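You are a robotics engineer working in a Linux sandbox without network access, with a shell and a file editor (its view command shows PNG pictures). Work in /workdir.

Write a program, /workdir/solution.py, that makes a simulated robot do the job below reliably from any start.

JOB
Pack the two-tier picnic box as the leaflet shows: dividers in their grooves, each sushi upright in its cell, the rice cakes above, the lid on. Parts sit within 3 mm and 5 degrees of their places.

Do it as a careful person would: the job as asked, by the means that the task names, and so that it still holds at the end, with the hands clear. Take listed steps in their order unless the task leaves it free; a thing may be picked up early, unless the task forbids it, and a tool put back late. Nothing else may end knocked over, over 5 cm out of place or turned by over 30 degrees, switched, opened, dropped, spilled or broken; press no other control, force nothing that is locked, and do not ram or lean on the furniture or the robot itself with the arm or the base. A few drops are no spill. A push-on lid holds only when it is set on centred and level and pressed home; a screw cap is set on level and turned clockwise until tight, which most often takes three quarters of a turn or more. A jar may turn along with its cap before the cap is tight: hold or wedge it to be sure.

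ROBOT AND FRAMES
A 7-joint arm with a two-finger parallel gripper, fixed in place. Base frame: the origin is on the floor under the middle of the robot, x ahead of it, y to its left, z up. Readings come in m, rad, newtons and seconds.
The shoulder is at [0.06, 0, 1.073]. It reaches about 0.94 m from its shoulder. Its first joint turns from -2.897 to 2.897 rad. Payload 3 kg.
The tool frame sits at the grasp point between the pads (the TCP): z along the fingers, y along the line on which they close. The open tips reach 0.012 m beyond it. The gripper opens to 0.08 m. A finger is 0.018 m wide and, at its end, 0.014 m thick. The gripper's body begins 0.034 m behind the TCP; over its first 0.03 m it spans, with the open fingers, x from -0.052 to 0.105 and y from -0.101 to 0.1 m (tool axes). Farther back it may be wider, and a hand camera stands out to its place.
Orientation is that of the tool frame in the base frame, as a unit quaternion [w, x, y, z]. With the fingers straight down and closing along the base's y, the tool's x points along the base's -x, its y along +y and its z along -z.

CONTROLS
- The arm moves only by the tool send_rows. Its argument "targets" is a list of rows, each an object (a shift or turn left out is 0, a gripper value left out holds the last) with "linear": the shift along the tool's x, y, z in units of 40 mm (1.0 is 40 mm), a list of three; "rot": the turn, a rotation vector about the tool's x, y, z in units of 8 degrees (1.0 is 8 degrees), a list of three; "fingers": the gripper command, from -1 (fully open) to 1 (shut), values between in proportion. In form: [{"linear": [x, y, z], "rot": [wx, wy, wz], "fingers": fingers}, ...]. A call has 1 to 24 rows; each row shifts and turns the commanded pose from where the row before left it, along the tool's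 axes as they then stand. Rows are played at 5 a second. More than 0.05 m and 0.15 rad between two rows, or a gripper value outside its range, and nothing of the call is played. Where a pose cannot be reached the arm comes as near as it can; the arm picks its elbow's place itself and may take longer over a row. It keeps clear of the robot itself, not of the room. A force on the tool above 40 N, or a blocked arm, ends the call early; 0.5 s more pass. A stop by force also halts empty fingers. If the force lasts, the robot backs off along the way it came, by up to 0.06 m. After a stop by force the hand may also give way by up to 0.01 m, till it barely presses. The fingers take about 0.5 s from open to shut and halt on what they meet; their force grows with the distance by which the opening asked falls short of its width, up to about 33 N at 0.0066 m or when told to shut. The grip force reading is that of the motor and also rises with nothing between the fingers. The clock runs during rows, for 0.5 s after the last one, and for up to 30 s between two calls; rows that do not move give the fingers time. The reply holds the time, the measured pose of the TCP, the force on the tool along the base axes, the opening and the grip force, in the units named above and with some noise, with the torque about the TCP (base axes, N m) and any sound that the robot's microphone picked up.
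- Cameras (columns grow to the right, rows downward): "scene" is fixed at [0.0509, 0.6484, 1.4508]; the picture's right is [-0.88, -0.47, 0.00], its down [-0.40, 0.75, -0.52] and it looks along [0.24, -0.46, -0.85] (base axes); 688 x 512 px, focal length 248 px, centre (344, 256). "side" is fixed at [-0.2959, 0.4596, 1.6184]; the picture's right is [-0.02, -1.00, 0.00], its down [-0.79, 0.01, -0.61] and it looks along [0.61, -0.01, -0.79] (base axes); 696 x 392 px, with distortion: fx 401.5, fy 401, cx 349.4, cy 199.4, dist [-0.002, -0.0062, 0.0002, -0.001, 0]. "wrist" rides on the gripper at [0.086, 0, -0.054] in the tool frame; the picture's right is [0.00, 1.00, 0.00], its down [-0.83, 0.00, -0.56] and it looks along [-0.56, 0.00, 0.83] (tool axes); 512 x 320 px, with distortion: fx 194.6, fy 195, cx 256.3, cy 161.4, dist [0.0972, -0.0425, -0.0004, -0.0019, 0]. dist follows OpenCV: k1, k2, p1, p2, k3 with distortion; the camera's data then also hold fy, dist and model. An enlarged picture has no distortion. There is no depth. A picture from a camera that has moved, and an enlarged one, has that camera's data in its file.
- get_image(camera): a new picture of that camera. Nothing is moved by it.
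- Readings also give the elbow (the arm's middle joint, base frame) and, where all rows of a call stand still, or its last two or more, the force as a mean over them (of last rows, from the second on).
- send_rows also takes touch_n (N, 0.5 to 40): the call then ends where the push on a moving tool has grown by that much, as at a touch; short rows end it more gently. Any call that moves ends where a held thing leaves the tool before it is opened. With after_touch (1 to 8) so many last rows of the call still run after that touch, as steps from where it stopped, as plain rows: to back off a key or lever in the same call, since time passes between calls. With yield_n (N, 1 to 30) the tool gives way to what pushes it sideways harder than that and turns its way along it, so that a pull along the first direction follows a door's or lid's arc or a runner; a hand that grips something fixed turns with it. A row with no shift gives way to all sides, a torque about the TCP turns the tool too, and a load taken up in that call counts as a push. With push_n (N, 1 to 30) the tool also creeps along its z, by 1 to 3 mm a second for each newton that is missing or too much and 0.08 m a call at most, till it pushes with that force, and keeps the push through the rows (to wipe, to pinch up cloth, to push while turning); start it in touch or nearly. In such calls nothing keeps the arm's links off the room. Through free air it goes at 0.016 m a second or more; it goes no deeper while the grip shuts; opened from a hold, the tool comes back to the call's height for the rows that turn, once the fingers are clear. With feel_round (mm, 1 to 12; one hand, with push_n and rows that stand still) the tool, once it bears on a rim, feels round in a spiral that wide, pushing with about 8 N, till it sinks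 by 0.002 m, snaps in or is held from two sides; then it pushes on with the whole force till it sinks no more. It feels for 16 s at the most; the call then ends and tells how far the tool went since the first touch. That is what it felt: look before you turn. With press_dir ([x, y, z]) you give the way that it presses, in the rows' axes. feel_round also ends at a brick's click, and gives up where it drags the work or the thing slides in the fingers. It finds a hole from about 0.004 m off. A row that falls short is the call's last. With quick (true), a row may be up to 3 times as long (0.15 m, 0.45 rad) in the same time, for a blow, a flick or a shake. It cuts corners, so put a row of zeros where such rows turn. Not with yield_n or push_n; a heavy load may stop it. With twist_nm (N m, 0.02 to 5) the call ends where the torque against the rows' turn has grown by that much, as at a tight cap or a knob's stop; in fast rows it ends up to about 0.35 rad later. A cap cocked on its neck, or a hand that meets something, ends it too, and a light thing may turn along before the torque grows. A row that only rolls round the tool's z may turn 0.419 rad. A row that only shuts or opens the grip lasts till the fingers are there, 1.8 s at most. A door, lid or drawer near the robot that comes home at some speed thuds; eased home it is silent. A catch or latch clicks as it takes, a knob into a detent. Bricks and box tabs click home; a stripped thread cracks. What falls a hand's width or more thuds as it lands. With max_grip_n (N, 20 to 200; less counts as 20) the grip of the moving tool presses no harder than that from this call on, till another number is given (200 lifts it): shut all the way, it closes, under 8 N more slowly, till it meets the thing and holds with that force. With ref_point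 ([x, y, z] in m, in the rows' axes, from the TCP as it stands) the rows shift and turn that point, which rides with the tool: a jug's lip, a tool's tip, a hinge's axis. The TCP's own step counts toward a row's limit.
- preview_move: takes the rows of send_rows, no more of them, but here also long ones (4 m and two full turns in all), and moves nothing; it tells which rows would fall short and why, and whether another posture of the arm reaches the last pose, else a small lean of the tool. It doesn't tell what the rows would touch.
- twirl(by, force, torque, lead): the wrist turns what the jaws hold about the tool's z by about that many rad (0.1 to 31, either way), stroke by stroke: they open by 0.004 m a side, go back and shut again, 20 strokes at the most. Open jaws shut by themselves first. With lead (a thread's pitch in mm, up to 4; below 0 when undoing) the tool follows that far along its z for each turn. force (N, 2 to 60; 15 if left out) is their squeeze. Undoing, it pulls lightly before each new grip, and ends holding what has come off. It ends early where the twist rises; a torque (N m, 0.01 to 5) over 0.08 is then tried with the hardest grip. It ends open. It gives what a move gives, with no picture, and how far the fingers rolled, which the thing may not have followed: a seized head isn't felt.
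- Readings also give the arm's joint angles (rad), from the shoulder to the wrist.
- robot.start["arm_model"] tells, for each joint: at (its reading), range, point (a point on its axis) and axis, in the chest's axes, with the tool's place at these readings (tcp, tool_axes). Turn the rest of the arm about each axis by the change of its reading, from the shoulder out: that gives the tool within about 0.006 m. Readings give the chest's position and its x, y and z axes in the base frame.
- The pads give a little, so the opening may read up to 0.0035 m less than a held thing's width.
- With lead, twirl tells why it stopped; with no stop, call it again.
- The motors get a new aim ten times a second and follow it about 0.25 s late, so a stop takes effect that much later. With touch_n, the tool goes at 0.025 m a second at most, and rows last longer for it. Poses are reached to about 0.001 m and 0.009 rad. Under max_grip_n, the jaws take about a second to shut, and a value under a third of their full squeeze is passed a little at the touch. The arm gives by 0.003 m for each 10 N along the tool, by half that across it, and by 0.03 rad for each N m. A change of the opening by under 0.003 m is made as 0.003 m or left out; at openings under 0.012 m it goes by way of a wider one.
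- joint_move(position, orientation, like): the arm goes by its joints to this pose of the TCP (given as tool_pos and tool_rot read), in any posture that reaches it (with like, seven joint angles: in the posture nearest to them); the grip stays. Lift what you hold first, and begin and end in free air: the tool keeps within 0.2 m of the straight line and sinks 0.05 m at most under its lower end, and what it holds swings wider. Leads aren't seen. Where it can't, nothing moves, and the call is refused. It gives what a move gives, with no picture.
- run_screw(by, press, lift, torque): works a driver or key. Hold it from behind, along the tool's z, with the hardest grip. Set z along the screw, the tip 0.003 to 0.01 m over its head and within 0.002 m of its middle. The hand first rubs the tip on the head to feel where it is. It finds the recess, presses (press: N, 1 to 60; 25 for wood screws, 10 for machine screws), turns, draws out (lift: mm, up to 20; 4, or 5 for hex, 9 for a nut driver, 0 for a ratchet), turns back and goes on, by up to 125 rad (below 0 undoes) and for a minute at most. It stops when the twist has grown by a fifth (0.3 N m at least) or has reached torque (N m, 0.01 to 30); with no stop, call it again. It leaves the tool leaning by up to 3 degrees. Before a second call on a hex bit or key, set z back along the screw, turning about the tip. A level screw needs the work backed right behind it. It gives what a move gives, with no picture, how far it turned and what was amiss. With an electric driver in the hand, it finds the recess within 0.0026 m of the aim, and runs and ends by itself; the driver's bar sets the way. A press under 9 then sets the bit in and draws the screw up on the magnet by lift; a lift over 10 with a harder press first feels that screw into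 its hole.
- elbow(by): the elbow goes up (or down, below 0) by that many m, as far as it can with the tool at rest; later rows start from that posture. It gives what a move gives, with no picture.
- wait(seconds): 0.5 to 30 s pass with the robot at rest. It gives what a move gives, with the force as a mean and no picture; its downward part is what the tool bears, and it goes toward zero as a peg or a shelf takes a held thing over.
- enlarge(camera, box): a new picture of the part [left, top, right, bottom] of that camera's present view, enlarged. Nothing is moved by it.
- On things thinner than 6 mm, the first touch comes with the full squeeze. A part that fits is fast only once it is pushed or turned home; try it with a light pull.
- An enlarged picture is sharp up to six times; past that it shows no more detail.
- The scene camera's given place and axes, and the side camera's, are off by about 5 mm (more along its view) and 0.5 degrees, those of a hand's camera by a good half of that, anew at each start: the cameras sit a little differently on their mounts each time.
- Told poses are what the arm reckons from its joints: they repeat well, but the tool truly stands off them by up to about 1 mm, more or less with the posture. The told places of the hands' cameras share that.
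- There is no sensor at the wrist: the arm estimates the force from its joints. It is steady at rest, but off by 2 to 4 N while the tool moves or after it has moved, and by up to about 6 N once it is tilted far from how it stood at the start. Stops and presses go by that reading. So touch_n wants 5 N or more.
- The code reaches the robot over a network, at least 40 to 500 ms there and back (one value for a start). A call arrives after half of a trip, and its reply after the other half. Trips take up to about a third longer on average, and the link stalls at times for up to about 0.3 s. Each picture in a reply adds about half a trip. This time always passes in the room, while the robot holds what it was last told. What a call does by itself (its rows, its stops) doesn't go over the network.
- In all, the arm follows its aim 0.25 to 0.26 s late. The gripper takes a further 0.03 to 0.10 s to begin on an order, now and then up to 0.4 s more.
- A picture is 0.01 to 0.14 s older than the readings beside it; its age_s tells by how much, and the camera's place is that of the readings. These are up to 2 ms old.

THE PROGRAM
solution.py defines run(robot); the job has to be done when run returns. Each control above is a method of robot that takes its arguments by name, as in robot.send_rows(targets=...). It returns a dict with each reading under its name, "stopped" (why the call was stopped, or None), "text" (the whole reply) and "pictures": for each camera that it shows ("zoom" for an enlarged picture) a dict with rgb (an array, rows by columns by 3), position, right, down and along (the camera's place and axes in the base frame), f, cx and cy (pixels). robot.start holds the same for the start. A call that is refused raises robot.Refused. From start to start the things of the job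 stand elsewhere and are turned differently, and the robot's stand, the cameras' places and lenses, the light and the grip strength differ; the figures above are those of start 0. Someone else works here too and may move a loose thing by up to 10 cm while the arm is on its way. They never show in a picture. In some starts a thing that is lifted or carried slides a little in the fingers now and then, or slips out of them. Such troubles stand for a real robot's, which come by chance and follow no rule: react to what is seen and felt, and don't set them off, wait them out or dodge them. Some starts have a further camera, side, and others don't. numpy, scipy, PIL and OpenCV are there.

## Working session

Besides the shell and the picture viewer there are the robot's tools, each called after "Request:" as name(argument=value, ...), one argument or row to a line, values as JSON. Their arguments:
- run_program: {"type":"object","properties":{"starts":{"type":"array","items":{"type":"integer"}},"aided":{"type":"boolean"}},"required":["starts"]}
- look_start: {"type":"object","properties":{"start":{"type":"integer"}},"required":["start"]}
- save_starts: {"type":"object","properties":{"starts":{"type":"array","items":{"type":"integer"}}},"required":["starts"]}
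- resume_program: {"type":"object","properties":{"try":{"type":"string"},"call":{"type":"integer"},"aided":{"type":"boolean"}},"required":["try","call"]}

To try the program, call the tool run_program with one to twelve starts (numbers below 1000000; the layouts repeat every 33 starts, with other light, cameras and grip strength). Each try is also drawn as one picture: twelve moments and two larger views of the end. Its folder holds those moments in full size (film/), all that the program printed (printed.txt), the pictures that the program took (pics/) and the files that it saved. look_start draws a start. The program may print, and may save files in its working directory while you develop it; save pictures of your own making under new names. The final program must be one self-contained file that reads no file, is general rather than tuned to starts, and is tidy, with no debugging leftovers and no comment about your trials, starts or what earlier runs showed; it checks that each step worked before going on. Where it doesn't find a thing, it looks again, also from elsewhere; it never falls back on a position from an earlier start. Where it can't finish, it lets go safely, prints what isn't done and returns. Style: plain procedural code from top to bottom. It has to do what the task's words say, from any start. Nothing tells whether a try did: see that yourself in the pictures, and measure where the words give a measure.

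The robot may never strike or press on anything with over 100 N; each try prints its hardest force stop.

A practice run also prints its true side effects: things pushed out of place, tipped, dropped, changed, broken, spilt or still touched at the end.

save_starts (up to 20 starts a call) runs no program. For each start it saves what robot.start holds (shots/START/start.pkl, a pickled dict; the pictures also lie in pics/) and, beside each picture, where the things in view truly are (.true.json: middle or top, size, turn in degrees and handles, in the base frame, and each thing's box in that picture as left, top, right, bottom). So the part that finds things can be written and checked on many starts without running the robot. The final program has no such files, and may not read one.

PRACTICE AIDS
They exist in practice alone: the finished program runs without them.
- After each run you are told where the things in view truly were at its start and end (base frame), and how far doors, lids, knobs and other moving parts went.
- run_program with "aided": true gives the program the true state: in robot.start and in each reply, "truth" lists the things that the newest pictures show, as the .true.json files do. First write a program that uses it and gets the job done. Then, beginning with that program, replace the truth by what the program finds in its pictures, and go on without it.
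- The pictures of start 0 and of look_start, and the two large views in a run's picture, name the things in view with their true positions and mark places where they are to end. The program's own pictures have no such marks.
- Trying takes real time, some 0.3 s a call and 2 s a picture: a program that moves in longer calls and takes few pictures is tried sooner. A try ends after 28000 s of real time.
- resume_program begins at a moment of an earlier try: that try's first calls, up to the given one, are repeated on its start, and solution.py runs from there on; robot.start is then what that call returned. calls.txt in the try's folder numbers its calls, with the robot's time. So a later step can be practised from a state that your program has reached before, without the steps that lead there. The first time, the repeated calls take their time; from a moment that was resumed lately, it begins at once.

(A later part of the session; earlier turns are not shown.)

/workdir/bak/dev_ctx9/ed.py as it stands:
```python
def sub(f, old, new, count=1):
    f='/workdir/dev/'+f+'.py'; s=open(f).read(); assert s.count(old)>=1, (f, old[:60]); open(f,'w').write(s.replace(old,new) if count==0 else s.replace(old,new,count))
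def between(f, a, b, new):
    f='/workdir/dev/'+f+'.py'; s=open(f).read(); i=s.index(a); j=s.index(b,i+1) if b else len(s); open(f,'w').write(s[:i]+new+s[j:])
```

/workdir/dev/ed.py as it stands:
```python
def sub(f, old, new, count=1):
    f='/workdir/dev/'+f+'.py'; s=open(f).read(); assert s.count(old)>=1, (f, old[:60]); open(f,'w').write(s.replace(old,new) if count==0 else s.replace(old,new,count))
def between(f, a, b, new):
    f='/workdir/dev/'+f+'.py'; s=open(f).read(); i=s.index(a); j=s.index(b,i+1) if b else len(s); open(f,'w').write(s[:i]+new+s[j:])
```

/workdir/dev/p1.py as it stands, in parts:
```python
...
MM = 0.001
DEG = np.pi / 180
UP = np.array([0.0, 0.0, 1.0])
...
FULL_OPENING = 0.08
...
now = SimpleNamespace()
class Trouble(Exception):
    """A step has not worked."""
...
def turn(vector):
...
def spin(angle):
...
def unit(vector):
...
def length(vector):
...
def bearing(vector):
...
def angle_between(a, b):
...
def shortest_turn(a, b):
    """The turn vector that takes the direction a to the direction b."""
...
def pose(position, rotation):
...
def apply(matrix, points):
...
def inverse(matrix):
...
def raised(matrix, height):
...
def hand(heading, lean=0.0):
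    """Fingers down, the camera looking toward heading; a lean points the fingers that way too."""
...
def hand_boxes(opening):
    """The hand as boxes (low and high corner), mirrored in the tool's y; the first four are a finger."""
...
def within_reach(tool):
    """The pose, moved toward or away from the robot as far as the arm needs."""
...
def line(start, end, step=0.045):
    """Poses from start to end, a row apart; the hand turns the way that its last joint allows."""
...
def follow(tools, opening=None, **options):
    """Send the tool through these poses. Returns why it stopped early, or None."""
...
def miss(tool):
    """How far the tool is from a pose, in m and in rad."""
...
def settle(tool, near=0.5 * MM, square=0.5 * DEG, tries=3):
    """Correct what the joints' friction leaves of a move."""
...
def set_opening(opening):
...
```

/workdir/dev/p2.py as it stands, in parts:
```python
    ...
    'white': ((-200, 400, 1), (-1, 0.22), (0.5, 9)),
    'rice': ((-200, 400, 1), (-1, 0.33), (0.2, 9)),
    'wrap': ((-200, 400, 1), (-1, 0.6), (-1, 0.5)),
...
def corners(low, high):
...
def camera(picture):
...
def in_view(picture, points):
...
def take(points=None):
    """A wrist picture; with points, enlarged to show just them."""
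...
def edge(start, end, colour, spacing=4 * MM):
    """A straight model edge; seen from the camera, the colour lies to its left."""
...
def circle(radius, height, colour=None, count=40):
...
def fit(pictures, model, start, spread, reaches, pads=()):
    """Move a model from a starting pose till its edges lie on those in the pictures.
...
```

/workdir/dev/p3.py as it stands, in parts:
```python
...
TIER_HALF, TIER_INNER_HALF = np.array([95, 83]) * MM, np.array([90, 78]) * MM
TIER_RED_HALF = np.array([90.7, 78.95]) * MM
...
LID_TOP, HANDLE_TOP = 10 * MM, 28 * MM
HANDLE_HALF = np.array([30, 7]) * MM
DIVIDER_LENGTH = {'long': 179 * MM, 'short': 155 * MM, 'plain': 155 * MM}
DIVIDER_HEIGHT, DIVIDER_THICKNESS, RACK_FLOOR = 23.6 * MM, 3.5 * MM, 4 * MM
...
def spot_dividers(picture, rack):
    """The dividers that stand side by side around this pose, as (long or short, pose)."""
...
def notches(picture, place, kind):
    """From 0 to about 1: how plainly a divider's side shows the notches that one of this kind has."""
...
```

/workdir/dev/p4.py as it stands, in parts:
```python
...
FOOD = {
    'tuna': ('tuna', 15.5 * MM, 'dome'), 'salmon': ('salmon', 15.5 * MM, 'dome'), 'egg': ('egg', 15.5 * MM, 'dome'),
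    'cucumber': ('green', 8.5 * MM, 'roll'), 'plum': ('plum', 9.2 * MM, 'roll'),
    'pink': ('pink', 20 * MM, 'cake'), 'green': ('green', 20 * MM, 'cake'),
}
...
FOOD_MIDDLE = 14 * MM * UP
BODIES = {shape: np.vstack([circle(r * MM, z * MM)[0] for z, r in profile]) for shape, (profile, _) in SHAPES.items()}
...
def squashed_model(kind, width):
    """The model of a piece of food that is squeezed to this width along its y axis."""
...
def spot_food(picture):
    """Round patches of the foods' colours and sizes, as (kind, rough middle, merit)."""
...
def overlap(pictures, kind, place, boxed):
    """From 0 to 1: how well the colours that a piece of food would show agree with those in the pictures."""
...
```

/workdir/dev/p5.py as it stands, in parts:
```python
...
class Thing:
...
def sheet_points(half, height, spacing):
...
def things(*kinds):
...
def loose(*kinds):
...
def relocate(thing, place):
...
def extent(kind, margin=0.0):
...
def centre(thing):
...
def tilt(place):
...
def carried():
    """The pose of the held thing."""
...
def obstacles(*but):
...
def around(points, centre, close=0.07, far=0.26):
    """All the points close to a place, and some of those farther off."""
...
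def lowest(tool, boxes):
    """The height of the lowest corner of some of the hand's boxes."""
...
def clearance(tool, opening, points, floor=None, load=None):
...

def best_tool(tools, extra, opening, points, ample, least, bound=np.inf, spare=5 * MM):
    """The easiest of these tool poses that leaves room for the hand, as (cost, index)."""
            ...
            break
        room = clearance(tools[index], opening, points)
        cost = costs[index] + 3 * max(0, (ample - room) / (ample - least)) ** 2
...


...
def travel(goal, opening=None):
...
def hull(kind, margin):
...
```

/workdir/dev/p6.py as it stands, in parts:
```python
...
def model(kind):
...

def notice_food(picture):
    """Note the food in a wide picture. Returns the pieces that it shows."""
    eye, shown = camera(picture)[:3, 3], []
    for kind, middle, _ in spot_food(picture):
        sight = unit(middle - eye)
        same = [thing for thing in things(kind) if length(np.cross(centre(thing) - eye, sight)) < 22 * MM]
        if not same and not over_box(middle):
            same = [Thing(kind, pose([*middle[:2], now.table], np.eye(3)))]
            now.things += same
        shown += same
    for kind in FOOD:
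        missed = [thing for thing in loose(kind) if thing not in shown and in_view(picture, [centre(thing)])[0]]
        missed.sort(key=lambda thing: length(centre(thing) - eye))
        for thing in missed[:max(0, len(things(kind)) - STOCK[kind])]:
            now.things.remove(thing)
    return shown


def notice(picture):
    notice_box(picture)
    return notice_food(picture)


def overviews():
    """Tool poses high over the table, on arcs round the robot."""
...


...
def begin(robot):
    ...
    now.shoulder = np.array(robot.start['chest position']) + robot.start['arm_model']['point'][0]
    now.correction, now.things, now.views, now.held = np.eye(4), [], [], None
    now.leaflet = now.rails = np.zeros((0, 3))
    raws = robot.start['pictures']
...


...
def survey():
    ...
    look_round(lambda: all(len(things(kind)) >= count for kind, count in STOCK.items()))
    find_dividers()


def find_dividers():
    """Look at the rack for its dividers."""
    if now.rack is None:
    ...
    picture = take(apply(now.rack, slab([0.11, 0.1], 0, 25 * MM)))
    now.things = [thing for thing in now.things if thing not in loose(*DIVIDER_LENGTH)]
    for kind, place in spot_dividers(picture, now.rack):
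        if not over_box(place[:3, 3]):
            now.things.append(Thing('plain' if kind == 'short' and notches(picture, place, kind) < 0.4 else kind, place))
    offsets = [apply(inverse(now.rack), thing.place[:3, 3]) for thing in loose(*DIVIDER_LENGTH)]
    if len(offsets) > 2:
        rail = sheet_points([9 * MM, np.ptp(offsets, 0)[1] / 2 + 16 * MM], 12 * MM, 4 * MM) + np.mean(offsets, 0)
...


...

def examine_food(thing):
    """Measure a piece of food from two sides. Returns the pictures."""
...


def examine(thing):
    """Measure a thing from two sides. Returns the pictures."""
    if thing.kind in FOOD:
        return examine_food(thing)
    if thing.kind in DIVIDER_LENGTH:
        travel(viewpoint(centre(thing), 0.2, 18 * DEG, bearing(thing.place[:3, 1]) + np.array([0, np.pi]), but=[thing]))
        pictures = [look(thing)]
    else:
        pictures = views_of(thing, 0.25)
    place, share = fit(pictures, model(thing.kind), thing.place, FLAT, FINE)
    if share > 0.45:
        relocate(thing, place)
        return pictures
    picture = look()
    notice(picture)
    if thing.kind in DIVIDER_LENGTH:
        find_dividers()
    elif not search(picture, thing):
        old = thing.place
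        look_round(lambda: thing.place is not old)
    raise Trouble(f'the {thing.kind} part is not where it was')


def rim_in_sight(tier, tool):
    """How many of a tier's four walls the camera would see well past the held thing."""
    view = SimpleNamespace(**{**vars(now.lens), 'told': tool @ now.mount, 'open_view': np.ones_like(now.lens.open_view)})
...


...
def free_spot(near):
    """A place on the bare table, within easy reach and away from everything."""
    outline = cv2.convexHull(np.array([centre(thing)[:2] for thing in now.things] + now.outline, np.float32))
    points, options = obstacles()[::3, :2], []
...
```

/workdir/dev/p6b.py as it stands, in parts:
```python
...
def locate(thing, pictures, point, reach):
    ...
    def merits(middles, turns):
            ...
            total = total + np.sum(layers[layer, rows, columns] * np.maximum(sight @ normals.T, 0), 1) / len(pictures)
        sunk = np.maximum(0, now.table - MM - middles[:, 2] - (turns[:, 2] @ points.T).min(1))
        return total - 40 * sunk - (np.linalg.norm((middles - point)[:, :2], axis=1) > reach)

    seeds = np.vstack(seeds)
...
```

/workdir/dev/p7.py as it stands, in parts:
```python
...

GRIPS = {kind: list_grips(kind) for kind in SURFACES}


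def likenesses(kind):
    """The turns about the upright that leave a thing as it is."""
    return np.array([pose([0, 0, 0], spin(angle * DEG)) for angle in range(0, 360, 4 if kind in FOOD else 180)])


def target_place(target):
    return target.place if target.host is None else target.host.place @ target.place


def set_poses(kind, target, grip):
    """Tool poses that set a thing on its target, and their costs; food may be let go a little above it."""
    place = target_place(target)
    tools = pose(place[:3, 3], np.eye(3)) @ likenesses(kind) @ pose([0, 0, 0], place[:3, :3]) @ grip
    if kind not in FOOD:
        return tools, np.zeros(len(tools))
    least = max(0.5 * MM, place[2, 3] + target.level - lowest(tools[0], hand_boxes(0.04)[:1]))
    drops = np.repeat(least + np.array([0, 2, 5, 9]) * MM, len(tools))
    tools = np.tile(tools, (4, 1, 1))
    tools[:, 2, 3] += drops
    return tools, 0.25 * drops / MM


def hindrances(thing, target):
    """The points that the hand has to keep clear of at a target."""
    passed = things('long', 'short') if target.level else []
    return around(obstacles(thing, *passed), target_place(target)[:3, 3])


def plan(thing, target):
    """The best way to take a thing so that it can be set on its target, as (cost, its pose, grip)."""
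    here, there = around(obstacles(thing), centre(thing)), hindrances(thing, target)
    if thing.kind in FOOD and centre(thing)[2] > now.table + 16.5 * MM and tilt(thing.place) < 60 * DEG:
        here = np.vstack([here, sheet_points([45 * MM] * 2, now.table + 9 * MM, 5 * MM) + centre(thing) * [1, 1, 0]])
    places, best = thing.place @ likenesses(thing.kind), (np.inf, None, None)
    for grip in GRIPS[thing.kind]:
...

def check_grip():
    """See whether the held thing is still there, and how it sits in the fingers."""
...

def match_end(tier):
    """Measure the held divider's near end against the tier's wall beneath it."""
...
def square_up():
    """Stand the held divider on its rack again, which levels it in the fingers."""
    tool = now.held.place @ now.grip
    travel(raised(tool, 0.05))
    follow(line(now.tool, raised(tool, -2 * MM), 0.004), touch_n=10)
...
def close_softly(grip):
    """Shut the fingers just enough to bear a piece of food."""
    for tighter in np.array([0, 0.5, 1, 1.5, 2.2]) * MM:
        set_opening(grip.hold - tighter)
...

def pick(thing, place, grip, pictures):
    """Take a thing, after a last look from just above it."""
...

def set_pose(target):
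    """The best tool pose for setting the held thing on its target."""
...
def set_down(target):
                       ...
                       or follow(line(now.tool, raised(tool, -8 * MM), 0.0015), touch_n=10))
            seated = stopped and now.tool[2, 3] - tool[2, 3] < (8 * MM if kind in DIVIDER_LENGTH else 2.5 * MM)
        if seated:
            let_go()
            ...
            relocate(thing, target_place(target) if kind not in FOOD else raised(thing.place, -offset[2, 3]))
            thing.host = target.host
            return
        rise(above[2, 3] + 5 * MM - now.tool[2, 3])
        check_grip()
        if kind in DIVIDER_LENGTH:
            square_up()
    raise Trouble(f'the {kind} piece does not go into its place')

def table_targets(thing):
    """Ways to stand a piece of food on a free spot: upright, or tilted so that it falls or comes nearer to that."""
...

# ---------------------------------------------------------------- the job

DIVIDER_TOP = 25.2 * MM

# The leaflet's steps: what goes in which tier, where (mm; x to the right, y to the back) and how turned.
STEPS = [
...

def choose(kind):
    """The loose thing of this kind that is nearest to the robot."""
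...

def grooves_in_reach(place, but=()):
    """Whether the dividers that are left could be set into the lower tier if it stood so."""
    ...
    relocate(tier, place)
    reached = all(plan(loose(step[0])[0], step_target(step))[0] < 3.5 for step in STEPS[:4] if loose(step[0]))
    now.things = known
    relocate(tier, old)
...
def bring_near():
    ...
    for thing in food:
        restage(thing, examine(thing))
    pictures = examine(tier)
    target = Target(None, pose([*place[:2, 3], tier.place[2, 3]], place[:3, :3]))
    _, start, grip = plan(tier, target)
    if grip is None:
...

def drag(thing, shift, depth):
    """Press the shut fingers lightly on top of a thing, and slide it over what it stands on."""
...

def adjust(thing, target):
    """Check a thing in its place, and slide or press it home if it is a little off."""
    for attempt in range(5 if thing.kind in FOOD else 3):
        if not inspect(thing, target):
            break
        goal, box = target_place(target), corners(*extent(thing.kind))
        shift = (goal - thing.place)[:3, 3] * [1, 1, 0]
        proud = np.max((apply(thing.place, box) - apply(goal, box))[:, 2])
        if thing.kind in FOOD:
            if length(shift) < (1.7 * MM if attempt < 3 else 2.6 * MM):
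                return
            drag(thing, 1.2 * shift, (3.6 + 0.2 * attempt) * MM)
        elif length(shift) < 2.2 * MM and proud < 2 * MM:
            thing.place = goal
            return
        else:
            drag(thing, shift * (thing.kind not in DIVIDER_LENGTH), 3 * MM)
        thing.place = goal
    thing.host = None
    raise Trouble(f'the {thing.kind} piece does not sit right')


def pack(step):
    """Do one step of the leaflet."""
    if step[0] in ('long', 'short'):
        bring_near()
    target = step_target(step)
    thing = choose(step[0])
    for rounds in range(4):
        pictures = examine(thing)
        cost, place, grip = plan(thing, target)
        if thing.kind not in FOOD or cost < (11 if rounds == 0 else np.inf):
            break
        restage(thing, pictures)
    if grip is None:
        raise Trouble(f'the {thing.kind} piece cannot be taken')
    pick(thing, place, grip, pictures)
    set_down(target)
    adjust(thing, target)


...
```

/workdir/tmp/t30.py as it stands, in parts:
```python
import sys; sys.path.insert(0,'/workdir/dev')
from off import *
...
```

View /workdir/tmp/m.png

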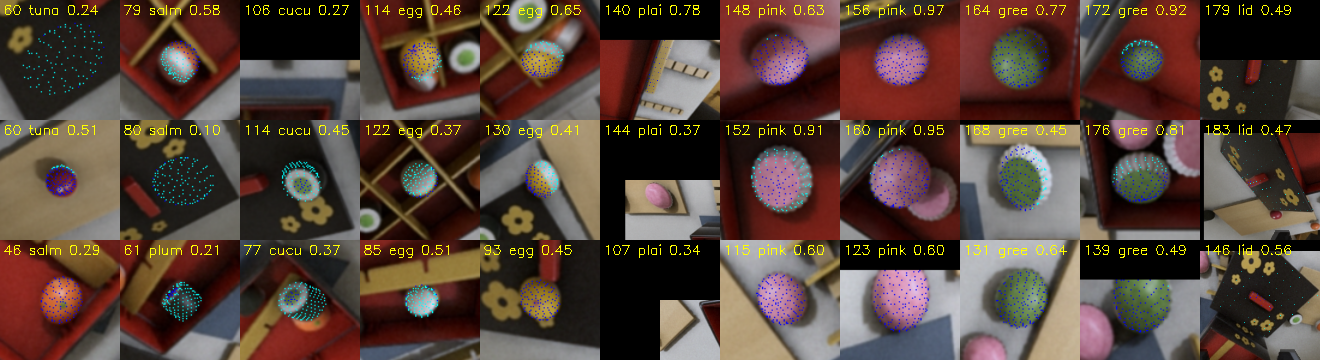

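```bash
cd /workdir && cat > tmp/e4.py <<'E'
import sys; sys.path.insert(0,'/workdir/dev')
from ed import *
sub('p2',"(-1, 0.33), (0.2, 9))","(-1, 0.3), (0.4, 9))")
sub('p6b',"""        sunk = np.maximum(0, now.table - MM - middles[:, 2] - (turns[:, 2] @ points.T).min(1))
        return total - 40 * sunk - (np.linalg.norm((middles - point)[:, :2], axis=1) > reach)
""","""        bottom, support = middles[:, 2] + (turns[:, 2] @ points.T).min(1), now.table + 12 * MM
        for other in set(things(*BOX)) - {thing}:
            over = np.all(np.abs(apply(inverse(other.place), middles)[:, :2]) < TIER_HALF, 1)
            support = np.maximum(support, over * (other.place[2, 3] + extent(other.kind)[1, 2]))
        unsupported = np.abs(bottom - np.clip(bottom, now.table - MM, support))
        return total - 40 * unsupported - (np.linalg.norm((middles - point)[:, :2], axis=1) > reach)
""")

# ---------------- examine
between('p6','def examine_food','def rim_in_sight','''def examine(thing):
    """Measure a thing where it is thought to stand. Returns the pictures."""
    kind = thing.kind
    if kind in FOOD:
        travel(viewpoint(centre(thing), 0.16, but=[thing]), FULL_OPENING)
        notice(look())
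        pictures = thing in now.things and measure(thing)
        if pictures:
            return pictures
    else:
        pictures = [view_across(thing, (0, np.pi), 18 * DEG)] if kind in DIVIDER_LENGTH else views_of(thing, 0.25)
        place, share = fit(pictures, model(kind), thing.place, FLAT, FINE)
        if share > 0.45:
            relocate(thing, place)
            return pictures
    if kind in DIVIDER_LENGTH:
        find_dividers()
    elif kind in FOOD and len(things(kind)) > STOCK[kind] and thing in now.things:
        now.things.remove(thing)
    elif kind in FOOD or not search(look(), thing):
        thing.astray = True
    raise Trouble(f'the {kind} piece is not where it was')


''')
between('p6','def notice_food','def overviews','''def notice_food(picture):
    """Note the food in a wide picture: new pieces, and those that have been moved."""
    eye, shown = camera(picture)[:3, 3], []
    for kind, middle, _ in spot_food(picture):
        sight = unit(middle - eye)
        same = [thing for thing in things(kind) if length(np.cross(centre(thing) + 0.01 * UP - eye, sight)) < 24 * MM]
        if not same and not over_box(middle):
            same = [Thing(kind, pose([*middle[:2], now.table], np.eye(3)))]
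            now.things += same
        shown += same
    for kind in FOOD:
        missed = [thing for thing in loose(kind) if thing not in shown and in_view(picture, [centre(thing)])[0]]
        missed.sort(key=lambda thing: length(centre(thing) - eye))
        for thing in missed[:max(0, len(things(kind)) - STOCK[kind])]:
            now.things.remove(thing)


def notice(picture):
    notice_box(picture)
    notice_food(picture)


''')
sub('p6',"""    now.things = [thing for thing in now.things if thing not in loose(*DIVIDER_LENGTH)]
    for kind, place in spot_dividers(picture, now.rack):
        if not over_box(place[:3, 3]):
            now.things.append(Thing('plain' if kind == 'short' and notches(picture, place, kind) < 0.4 else kind, place))
    offsets = [apply(inverse(now.rack), thing.place[:3, 3]) for thing in loose(*DIVIDER_LENGTH)]
""","""    missed, offsets = loose(*DIVIDER_LENGTH), []
    for kind, place in spot_dividers(picture, now.rack):
        kind = 'plain' if kind == 'short' and notches(picture, place, kind) < 0.4 else kind
        known = min((thing for thing in missed if thing.kind == kind), default=None,
                    key=lambda thing: length((thing.place - place)[:3, 3]))
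        if not over_box(place[:3, 3]):
            offsets.append(apply(inverse(now.rack), place[:3, 3]))
            if known is None:
                now.things.append(Thing(kind, place, home=place))
            else:
                known.place = known.home = place
                missed.remove(known)
    for thing in missed:
        thing.astray = True
""")

# ---------------- job
sub('p7',"""GRIPS = {kind: list_grips(kind) for kind in SURFACES}
""",'''GRIPS = {kind: list_grips(kind) for kind in SURFACES}


def odd_food_grips(thing):
    """Shallow and slanting grips, for a piece of food that lies where there is little room."""
    back = inverse(thing.place)
    body, middle = apply(thing.place, BODIES[FOOD[thing.kind][2]]) - centre(thing), centre(thing)
    for heading, lean, roll in product(range(0, 360, 10), (0, 15, -15, 30, 45), (0, 10, -10)):
        rotation = hand(heading * DEG, lean * DEG) @ turn([roll * DEG, 0, 0])
        local = body @ rotation
        for aside, depth in product({0, 6 * np.sign(lean)}, (8, 11, 14, 17, 20)):
            points = local + np.array([aside, 0, depth]) * MM
            points = points[(np.abs(points[:, 0]) < 8.5 * MM) & (points[:, 2] < 10.5 * MM)]
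            if len(points) < 4 or np.ptp(points[:, 1]) < np.ptp(local[:, 1]) - 2.2 * MM:
                continue
            left, right = (points[side * points[:, 1] > (side * points[:, 1]).max() - 0.8 * MM] for side in (1, -1))
            width, skew = np.ptp(points[:, 1]), angle_between(left.mean(0) - right.mean(0), np.array([0, 1, 0]))
            if skew < 17 * DEG:
                offset = np.array([aside * MM, (left[:, 1].max() + right[:, 1].min()) / -2, depth * MM])
                cost = 2 + 0.3 * (np.ptp(local[:, 1]) - width) / MM + 0.12 * depth + 6 * skew
                yield Grip(cost, back @ pose(middle - rotation @ offset, rotation),
                           width + 6 * MM, width - 1.4 * MM, width + 4 * MM)


def odd_divider_grips():
    """Grips on a fallen divider: by its faces from above or below, which rights it, or by its edges."""
    for along, lean in product((0, 15, -15, 30, -30, 45, -45, 60, -60), np.array([0, 10, -10, 20, -20]) * DEG):
        cost = abs(along) / 30 + 2 * abs(lean)
        for roll, depth in product((0, 12, -12, 24, -24), (12, 8)):
            for height, over, extra in ((23.6 - depth, 0, 0), (depth, 180, 6)):
                rotation = turn([(over + roll) * DEG, 0, 0]) @ hand(0, lean)
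                yield grip_at(cost + extra + abs(roll) / 20 + 4 / depth, [along, 0, height], [0, 0, 12], rotation, (20, 0, 12))
        for side in (1, -1) if abs(lean) < 15 * DEG else ():
            rotation = turn([side * np.pi / 2, 0, 0]) @ hand(0, lean)
            yield grip_at(cost + 3, [along, 0, 11.8], [9 * np.sign(lean), 0, 12], rotation, (32, 0, 27))
''')
sub('p7',"""    here, there = around(obstacles(thing), centre(thing)), hindrances(thing, target)
    if thing.kind in FOOD and centre(thing)[2] > now.table + 16.5 * MM and tilt(thing.place) < 60 * DEG:
        here = np.vstack([here, sheet_points([45 * MM] * 2, now.table + 9 * MM, 5 * MM) + centre(thing) * [1, 1, 0]])
    places, best""","""    here, there = surroundings(thing), hindrances(thing, target)
    places, best""")
sub('p7','''def plan(thing, target):''','''def surroundings(thing):
    """The points that the hand has to keep clear of at a thing, with the board that raised food may lie on."""
    points, middle = around(obstacles(thing), centre(thing)), centre(thing)
    if thing.kind in FOOD and apply(thing.place, SURFACES[thing.kind])[:, 2].min() > now.table + 2 * MM:
        return np.vstack([points, sheet_points([45 * MM] * 2, now.table + 9 * MM, 5 * MM) + middle * [1, 1, 0]])
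    return points


def plan(thing, target):''')
between('p7','def check_grip','def match_end','''def drop_held():
    """Note that the held thing has left the fingers."""
    thing, now.held = now.held, None
    relocate(thing, pose([*(now.tool @ inverse(now.grip))[:2, 3], now.table], thing.place[:3, :3]))
    thing.astray = True
    raise Trouble(f'the {thing.kind} piece is not in the fingers')


def check_grip():
    """See whether the held thing is still there, and how it sits in the fingers."""
    thing, edges, spread = now.held, model(now.held.kind), FREE / 4
    if now.opening < MM:
        drop_held()
    picture = take(apply(carried(), hull(thing.kind, 10 * MM)))
    if thing.kind in FOOD:
        spread = [3 * MM, 0.3 * MM, 3 * MM, 0, 8 * DEG, 0]
        if abs(now.grip[2, 1]) < 0.05:
            edges = squashed_model(thing.kind, now.opening + 0.5 * MM)
    elif thing.kind in DIVIDER_LENGTH:
        spread = [0, 0.3 * MM, 0, 0, 0, 0.5 * DEG]
    place, share = fit([picture], edges, carried(), spread, np.r_[10 * MM, FINE])
    if thing.kind in FOOD:
        if share < 0.35 and overlap([picture], thing.kind, carried(), True) < 0.5:
            drop_held()
        change = inverse(carried()) @ place
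        if share < 0.6 or length(apply(change, FOOD_MIDDLE) - FOOD_MIDDLE) < 4.5 * MM and tilt(change) < 14 * DEG:
            return
    if share > 0.35:
        now.grip = inverse(place) @ now.tool


''')
sub('p7',"    tool = now.held.place @ now.grip\n","    tool = now.held.home @ now.grip\n")
sub('p7',"np.array([0, 0.5, 1, 1.5, 2.2]) * MM","np.array([0, 0.5, 1, 1.5, 2.2, 3]) * MM")
between('p7','def pick','def set_pose(','''def reach_in(thing, tool):
    """Bring the open fingers down round a thing."""
    touch = 8 + 10 * angle_between(tool[:3, 2], -UP)
    if not follow(line(now.tool, backed(tool, 0.025), 0.02)) and not follow(line(now.tool, tool, 0.005), touch_n=touch):
        settle(tool)
    if miss(tool)[0] > 2 * MM:
        follow(line(now.tool, backed(tool, 0.04), 0.015))
        raise Trouble(f'the fingers meet something beside the {thing.kind} piece')


def hold(thing, grip):
    """Shut the fingers on a thing and lift it."""
    if thing.kind in FOOD:
        close_softly(grip)
    else:
        set_opening(grip.hold)
    thing.host, now.held, now.grip, now.release = None, thing, inverse(thing.place) @ now.tool, grip.release
    if thing.kind in FOOD and abs(now.grip[2, 1]) < 0.05:
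        now.grip[:3, 3] -= now.grip[:3, 1] * (now.grip[:3, 1] @ now.grip[:3, 3])
    if thing.kind in DIVIDER_LENGTH and thing.astray:
        axis = np.round(now.grip[:3, 1])
        now.grip[:3, :3] = turn(shortest_turn(now.grip[:3, 1], axis)) @ now.grip[:3, :3]
        contact = apply(grip.tool, [0, 0, 12 * MM])
        now.grip[:3, 3] = contact - now.grip[:3, 2] * 12 * MM
    rise(0.035)
    check_grip()


def pick(thing, place, grip, pictures):
    """Take a thing, after a last look from just above it."""
    travel(backed(place @ grip.tool, 0.04), grip.wide)
    if not thing.astray:
        last, edges = look(thing), model(thing.kind)
        if fit([last], edges, place, np.zeros(6), FINE[1:2])[1] < 0.4:
            raise Trouble(f'the {thing.kind} piece is not where it was')
        place = fit([*pictures, last], edges, place, [5 * MM] * 3 + [0] * 3 if thing.kind in FOOD else FLAT / 4, FINE[1:])[0]
        thing.home = place
    relocate(thing, place)
    reach_in(thing, place @ grip.tool)
    hold(thing, grip)


''')
sub('p7',"""            seated = stopped and now.tool[2, 3] - tool[2, 3] < (8 * MM if kind in DIVIDER_LENGTH else 2.5 * MM)
""","""            slack = 2.5 * MM if kind in BOX else 5 * MM if target.host is None else 8 * MM
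            seated = stopped and now.tool[2, 3] - tool[2, 3] < slack
""")
sub('p7',"""            thing.host = target.host
            return
        rise(above[2, 3] + 5 * MM - now.tool[2, 3])
        check_grip()
        if kind in DIVIDER_LENGTH:
""","""            thing.host, thing.astray = target.host, False
            return
        rise(above[2, 3] + 5 * MM - now.tool[2, 3])
        check_grip()
        if kind in DIVIDER_LENGTH and target.host is not None:
""")
between('p7','def table_targets','# ---------------------------------------------------------------- the job','''def stances(grip):
    """The ways that a held piece of food can be turned by leaning the hand, the most upright first."""
    rotations = [hand(0, lean * DEG) @ grip[:3, :3].T for lean in range(-26, 55, 2)]
    return sorted(rotations, key=lambda rotation: -rotation[2, 2])


def put_away():
    """Set what is held back on the table; food goes on a free spot, as nearly upright as can be."""
    thing = now.held
    if thing.kind not in FOOD:
        return set_down(Target(None, thing.home))
    spot = free_spot(carried()[:3, 3])
    for rotation in stances(now.grip):
        target = Target(None, pose(spot - (SURFACES[thing.kind] @ rotation[2]).min() * UP, rotation))
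        tools, costs = set_poses(thing.kind, target, now.grip)
        if best_tool(tools, costs, now.release, hindrances(thing, target), 3.5 * MM, 2 * MM)[1] is not None:
            return set_down(target)
    raise Trouble(f'the {thing.kind} piece cannot be set down as it is held')


def easiest_grip(thing, grips, places):
    """The easiest of these grips on a thing in one of these poses, as (its pose, grip)."""
    points, best = surroundings(thing), (np.inf, None, None)
    for grip in sorted(grips, key=lambda grip: grip.cost):
        if grip.cost < best[0]:
            extra = grip.cost + (tilt(stances(grip.tool)[0]) / (12 * DEG) if thing.kind in FOOD and len(places) > 1 else 0)
            cost, index = best_tool(places @ grip.tool, extra, grip.wide, points, 4 * MM, 0.8 * MM, best[0])
            if index is not None:
                best = cost, places[index], grip
    return best[1:]


def drag(thing, top, shift, depth):
    """Press the shut fingers lightly on a point on top of a thing, and slide it over what it lies on."""
    tools = np.array([pose(top - depth * UP - hand(heading, lean) @ [9 * MM * np.sign(lean), 0, 12 * MM], hand(heading, lean))
                      for heading, lean in product(np.arange(0, 360, 10) * DEG, np.arange(-30, 31, 6) * DEG)])
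    beneath = things(*DIVIDER_LENGTH) if thing.kind not in TIERS else []
    points = around(obstacles(thing, *beneath), top)
    index = best_tool(tools, 0, 0, np.vstack([points, points - shift]), 8 * MM, MM, floor=now.table - depth)[1]
    if index is None:
        raise Trouble(f'the fingers do not get at the {thing.kind} piece')
    tool = tools[index]
    travel(within_reach(raised(tool, 0.025)), 0)
    follow(line(now.tool, raised(tool, depth + 6 * MM), 0.01))
    settle(raised(tool, depth + 6 * MM))
    if thing.kind in DIVIDER_LENGTH and thing.astray:
        follow(line(now.tool, raised(tool, -8 * MM), 0.003), touch_n=5)
        tool = raised(now.tool, -1.2 * MM)
    moved = pose(tool[:3, 3] + shift, tool[:3, :3])
    follow(line(now.tool, tool, 0.002) + [tool] + line(tool, moved, max(MM, length(shift) / 8)) + [moved],
           touch_n=12 if thing.kind in FOOD else 25)
    rise(0.025)


def nudge(thing, distance):
    """Slide a thing that cannot be taken to where there is more room round it."""
    body = apply(thing.place, SURFACES[thing.kind])
    middle = centre(thing)
    points = around(obstacles(thing), middle, 0.13, 0.13)
    points = points[points[:, 2] > body[:, 2].min() + 5 * MM][::2, :2]

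    def crowding(shift):
        gaps = np.linalg.norm(points[:, None] - (body[::7] + shift)[:, :2], axis=2).min(1, initial=1)
        return np.sum(np.exp(-gaps / (10 * MM))) + 20 * length(middle + shift - now.shoulder)

    shift = min(distance * circle(1.0, 0.0, count=12)[0], key=crowding)
    food = thing.kind in FOOD
    drag(thing, np.r_[middle[:2], body[:, 2].max()] if food else middle + 2 * MM * UP, shift, 3.6 * MM if food else 0)
    thing.astray = True


def restage(thing, pictures):
    """Move a piece of food to where it is easier to take, and stand it up."""
    place, grip = easiest_grip(thing, GRIPS[thing.kind], thing.place @ likenesses(thing.kind))
    if grip is None:
        place, grip = easiest_grip(thing, odd_food_grips(thing), thing.place[None])
    if grip is None:
        return nudge(thing, 8 * MM if over_box(centre(thing)) else 20 * MM)
    pick(thing, place, grip, pictures)
    put_away()


# ---------------------------------------------------------------- standing a fallen divider up

def lid_halves(lid):
    """The lid's frame at the top of its plate, for the two sides of its handle."""
    return raised(lid.place, LID_TOP) @ likenesses('lid')


def tip_over_handle(lid):
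    """Rest the flat divider on the corner of the lid's handle and let go: it tips, and leans on the handle."""
    thing = now.held
    rest = pose([0, HANDLE_HALF[1] - 9.5 * MM + DIVIDER_HEIGHT, HANDLE_TOP - LID_TOP + DIVIDER_THICKNESS / 2],
                turn([np.pi / 2, 0, 0]))
    tools = np.array([half @ rest @ twin @ now.grip for half, twin in product(lid_halves(lid), likenesses(thing.kind))])
    index = best_tool(tools, 0, FULL_OPENING, around(obstacles(lid), centre(lid)), 0.02, 2 * MM)[1]
    if index is None:
        raise Trouble('the handle of the lid is out of reach')
    travel(raised(tools[index], 0.03))
    check_grip()
    follow(line(now.tool, raised(tools[index], -5 * MM), 0.002), touch_n=6)
    follow([raised(now.tool, 0.8 * MM)])
    let_go()


def push_upright(thing, lid):
    """Push the foot of a leaning divider up to the lid's handle, and take it by its upper edge."""
    half = max(lid_halves(lid), key=lambda half: apply(inverse(half), centre(thing))[1])
    along = apply(inverse(half), centre(thing))[0]
    rotations = [hand(heading, lean * DEG) for heading, lean in product((0, np.pi), (0, 6, -6, 12, -12))]
    tools = np.array([half @ pose([along, -21 * MM, 1.3 * MM - lowest(pose([0, 0, 0], rotation), hand_boxes(0)[:1])], rotation)
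                      for rotation in rotations])
    index = best_tool(tools, 0, 0.06, around(obstacles(lid, thing), centre(lid)), 0.02, 2 * MM)[1]
    if index is None:
        raise Trouble('the handle of the lid is out of reach')

    def at(aside, height):
        return pose(tools[index][:3, 3] + (aside * half[:3, 1] + height * UP) * MM, tools[index][:3, :3])

    travel(at(26, 35), 0.06)
    follow(line(now.tool, at(26, -4), 0.003), touch_n=6)
    level = (now.tool - at(26, 0))[2, 3] / MM + 1.3
    for aside, height, step in ((26, 0, 2), (0, 0, 3), (4, 0, 2), (4, 18.5, 6), (28.5, 18.5, 8)):
        follow(line(now.tool, at(aside, level + height), step * MM))
    thing.place = facing(half @ pose([along, 7.5 * MM, 0], np.eye(3)), thing.place[:3, 1])
    hold(thing, Grip(0, inverse(thing.place) @ now.tool, 0.06, 0, 12 * MM))


def right_divider(thing):
    """Take the next step toward standing a fallen divider on its rack."""
    lid = things('lid')[0]
    local = apply(inverse(lid.place), centre(thing))
    if tilt(thing.place) < 50 * DEG and np.all(np.abs(local - [0, 0, 21 * MM]) < np.array([25, 22, 7]) * MM):
        examine(lid)
        push_upright(thing, lid)
        return put_away()
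    place, grip = easiest_grip(thing, odd_divider_grips(), thing.place[None])
    if grip is None:
        return nudge(thing, 25 * MM)
    by_edges = abs(grip.tool[2, 1]) > 0.9
    if by_edges:
        examine(lid)
    tool = place @ grip.tool
    travel(backed(tool, 0.04), grip.wide)
    if by_edges:
        follow(line(now.tool, backed(tool, 0.012), 0.01))
        settle(backed(tool, 0.012))
        if follow(line(now.tool, backed(tool, -4 * MM), 0.002), touch_n=6):
            follow([raised(now.tool, 1.2 * MM)])
    else:
        reach_in(thing, tool)
    hold(thing, grip)
    if by_edges:
        tip_over_handle(lid)
    elif grip.tool[2, 2] < 0:
        put_away()
    else:
        lay_flat(lid)


def lay_flat(lid):
    """Set the held divider down aslant on the lid, so that it falls flat."""
    slant = pose([0, 45 * MM, 2 * MM], turn([-20 * DEG, 0, 0])) @ pose([0, 0, DIVIDER_HEIGHT], turn([np.pi, 0, 0]))
    tools = np.array([half @ slant @ twin @ now.grip for half, twin in product(lid_halves(lid), likenesses(now.held.kind))])
    index = best_tool(tools, 0, 0.04, around(obstacles(), centre(lid)), 0.01, 2 * MM)[1]
    if index is None:
        raise Trouble('the lid is out of reach')
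    travel(raised(tools[index], 0.03))
    follow(line(now.tool, tools[index], 0.004), touch_n=8)
    now.release = 0.03
    let_go()


''')
sub('p5',"def best_tool(tools, extra, opening, points, ample, least, bound=np.inf, spare=5 * MM):","def best_tool(tools, extra, opening, points, ample, least, bound=np.inf, spare=5 * MM, floor=None):")
sub('p5',"room = clearance(tools[index], opening, points)","room = clearance(tools[index], opening, points, floor)")
between('p7','def choose','def grooves_in_reach','''def open_steps():
    return [step for step in STEPS if step not in now.packed or not now.packed[step].checked]


def choose(kind):
    """The loose thing of this kind that is nearest to the robot."""
    if not loose(kind) and kind in DIVIDER_LENGTH:
        find_dividers()
    look_round(lambda: loose(kind))
    if not loose(kind):
        if kind not in DIVIDER_LENGTH:
            now.things.append(Thing(kind, pose(now.outline.mean(0), np.eye(3)), astray=True))
        raise Trouble(f'no {kind} piece is to be seen')
    return min(loose(kind), key=lambda thing: length(centre(thing) - now.shoulder))


''')
sub('p7',"for step in STEPS[:4] if loose(step[0]))","for step in STEPS[:4]\n                  if step not in now.packed and loose(step[0]))")
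sub('p7',"""        restage(thing, examine(thing))
    pictures = examine(tier)""","""        restage(thing, examine(thing))
        if thing.astray:
            raise Trouble(f'the {thing.kind} piece is in the way')
    pictures = examine(tier)""")
between('p7','def drag(thing, shift, depth)',None,'''def adjust(thing, target):
    """Check a thing in its place, and slide or press it home if it is a little off."""
    for attempt in range(5 if thing.kind in FOOD else 3):
        if not inspect(thing, target):
            break
        goal, box = target_place(target), corners(*extent(thing.kind))
        shift = (goal - thing.place)[:3, 3] * [1, 1, 0]
        proud = np.max((apply(thing.place, box) - apply(goal, box))[:, 2])
        top = extent(thing.kind)[1] * UP
        if thing.kind in FOOD:
            thing.checked = length(shift) < (1.7 * MM if attempt < 3 else 2.6 * MM)
        else:
            thing.checked = length(shift) < 2.2 * MM and proud < 2 * MM
        if thing.checked:
            thing.place = thing.place if thing.kind in FOOD else goal
            return
        if thing.kind in TIERS:
            axis = np.argmax(np.abs(shift @ thing.place[:3, :2]))
            top[axis] = TIER_RED_HALF[axis] * np.sign((now.shoulder - centre(thing)) @ thing.place[:3, axis])
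        gain, depth = (1.2, 3.6 + 0.2 * attempt) if thing.kind in FOOD else (thing.kind in BOX, 3)
        drag(thing, apply(thing.place, top), gain * shift, depth * MM)
        thing.place = goal
    now.packed = {step: other for step, other in now.packed.items() if other is not thing}
    thing.host, thing.astray = None, True
    raise Trouble(f'the {thing.kind} piece does not sit right')


def landed(thing):
    """Count a fallen thing as packed if it has come to lie in or, for food, near its place."""
    due, box = open_steps()[0], corners(*extent(thing.kind))
    for step in STEPS:
        if step[:2] == (thing.kind, due[1]) and step not in now.packed:
            target = step_target(step)
            if thing.kind in FOOD:
                offset = length(centre(thing) - apply(target_place(target), FOOD_MIDDLE))
                near, thing.checked = offset < 14 * MM and tilt(thing.place) < 15 * DEG, False
            else:
                place = facing(thing.place, target_place(target)[:3, 1])
                near = thing.checked = np.abs(apply(place, box) - apply(target_place(target), box)).max() < 2 * MM
            if near:
                place = pose([*thing.place[:2, 3], target_place(target)[2, 3]], np.eye(3))
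                relocate(thing, place if thing.kind in FOOD else target_place(target))
                thing.host, thing.astray, now.packed[step] = target.host, False, thing
                return True
    return False


def recover(thing):
    """Find a thing that has gone astray, and take the next step toward having it stand as usual."""
    for step, other in now.packed.items():
        other.checked &= other.kind not in FOOD or step[1] == 'lower' and things('upper')[0].host is not None
    pictures = seek(thing)
    if landed(thing):
        return
    if thing.kind in DIVIDER_LENGTH:
        right_divider(thing)
    elif thing.kind in FOOD and (over_box(centre(thing)) or tilt(thing.place) > 35 * DEG):
        restage(thing, pictures)
    elif thing.kind in FOOD:
        thing.astray = False
    elif tilt(thing.place) < 2 * DEG and thing.place[2, 3] < now.table + 12 * MM:
        relocate(thing, pose(thing.place[:3, 3], spin(bearing(thing.place[:3, 0]))))
        thing.astray = False
    else:
        _, place, grip = plan(thing, Target(None, thing.home))
        if grip is None:
            raise Trouble(f'the {thing.kind} piece cannot be taken')
        pick(thing, place, grip, pictures)
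        put_away()


def pack(step):
    """Do one step of the leaflet, or check it anew."""
    target = step_target(step)
    if step not in now.packed:
        if step[0] in ('long', 'short'):
            bring_near()
        thing = choose(step[0])
        pictures = examine(thing)
        cost, place, grip = plan(thing, target)
        if thing.kind in FOOD and (tilt(thing.place) > 35 * DEG or cost > (np.inf if thing.home is not None else 11) or grip is None):
            return restage(thing, pictures)
        if grip is None:
            raise Trouble(f'the {thing.kind} piece cannot be taken')
        pick(thing, place, grip, pictures)
        set_down(target)
        now.packed[step] = thing
    adjust(now.packed[step], target)


def advance():
    """Do what is due: free the hand, see to what has gone astray, or go on with the leaflet."""
    strays = [thing for thing in now.things if thing.astray]
    if now.outline is None:
        survey()
    elif now.held is not None:
        put_away()
    elif strays:
        recover(max(strays, key=lambda thing: centre(thing)[2]))
    else:
        pack(open_steps()[0])


def give_up():
    """Lower what is still held till it touches down, and let go."""
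    if now.held is not None:
        follow(line(now.tool, raised(now.tool, now.table - now.tool[2, 3]), 0.005), touch_n=8)
        let_go()


def run(robot):
    now.packed, now.outline, now.held = {}, None, None
    effort = most = 0
    try:
        begin(robot)
        while open_steps():
            try:
                advance()
                effort += 1
            except (Trouble, robot.Refused) as trouble:
                effort += 4
                if effort > PATIENCE:
                    raise
                print(f'Trying again: {trouble}.')
            if len(STEPS) - len(open_steps()) > most:
                effort, most = 0, len(STEPS) - len(open_steps())
            elif effort > 2 * PATIENCE:
                raise Trouble('no headway is made')
    except (Trouble, robot.Refused) as trouble:
        print(f'Stopped: {trouble}. Not done: {", ".join(step[0] for step in open_steps())}.')
        give_up()
    rise(0.08)
''')
sub('p7',"DIVIDER_TOP = 25.2 * MM\n","DIVIDER_TOP = 25.2 * MM\nPATIENCE = 45\n")
sub('p6',"""    find_dividers()


def find_dividers""","""    find_dividers()
    now.outline = np.array([centre(thing) for thing in now.things])


def find_dividers""")
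sub('p6',"np.array([centre(thing)[:2] for thing in now.things] + now.outline, np.float32)","np.vstack([now.outline, *map(centre, now.things)])[:, :2].astype(np.float32)")
sub('p6',"    now.correction, now.things, now.views, now.held = np.eye(4), [], [], None\n","    now.correction, now.things = np.eye(4), []\n")
E
python3 tmp/e4.py; python3 tmp/t30.py 027_start13 027_start34 027_start37; grep -n "import" dev/p1.py | head -12
```

```text
60 tuna 0.10 t55 [262 -67   3] 127 | 79 salmon 0.57 t119 [-3 -2  1] 127 | 106 cucumber 0.13 t23 [-5  4  2] 0 | 114 egg 0.45 t78 [ 1 -1 15] 49 | 122 egg 0.64 t62 [-3  3  1] 49 | 140 plain 0.79 t74 [ 1 11 27] 90 | 148 pink 0.64 t8  | 156 pink 0.97 t16  | 164 green 0.77 t8  | 172 green 0.88 t2  | 179 lid 0.41 t25 [-5 -4  7] 29 | 
60 tuna 0.51 t8 [-1 -1 -5] 0 | 80 salmon 0.04 t119 [140  60   9] 16 | 114 cucumber 0.49 t2 [0 0 1] 0 | 122 egg 0.37 t119 [-3 -3  3] 127 | 130 egg 0.41 t72 [-1  0  0] 68 | 144 plain 0.20 t9 [-5  0 -1] 7 | 152 pink 0.89 t174  | 160 pink 0.95 t23  | 168 green 0.46 t43  | 176 green 0.83 t54  | 183 lid 0.42 t25 [ -1   4 -10] 32 | 
46 salmon 0.29 t19 [ 1 -3  8] 0 | 61 plum 0.21 t93  | 77 cucumber 0.41 t76 [ 1 -1 -2] 77 | 85 egg 0.50 t159 [-1 -1  6] 160 | 93 egg 0.45 t15 [ 1 -3  6] 0 | 107 plain 0.22 t9 [-44 -18  -1] 16 | 115 pink 0.60 t1  | 123 pink 0.60 t8  | 131 green 0.64 t4  | 139 green 0.49 t26  | 146 lid 0.54 t13 [ 1 -3  3] 0 | 
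2:from dataclasses import dataclass
3:from itertools import combinations, product
4:from types import SimpleNamespace
6:import cv2
7:import numpy as np
8:from scipy.ndimage import binary_closing, gaussian_filter, gaussian_filter1d, label, map_coordinates, minimum_filter1d
9:from scipy.signal import find_peaks
10:from scipy.spatial.transform import Rotation
```

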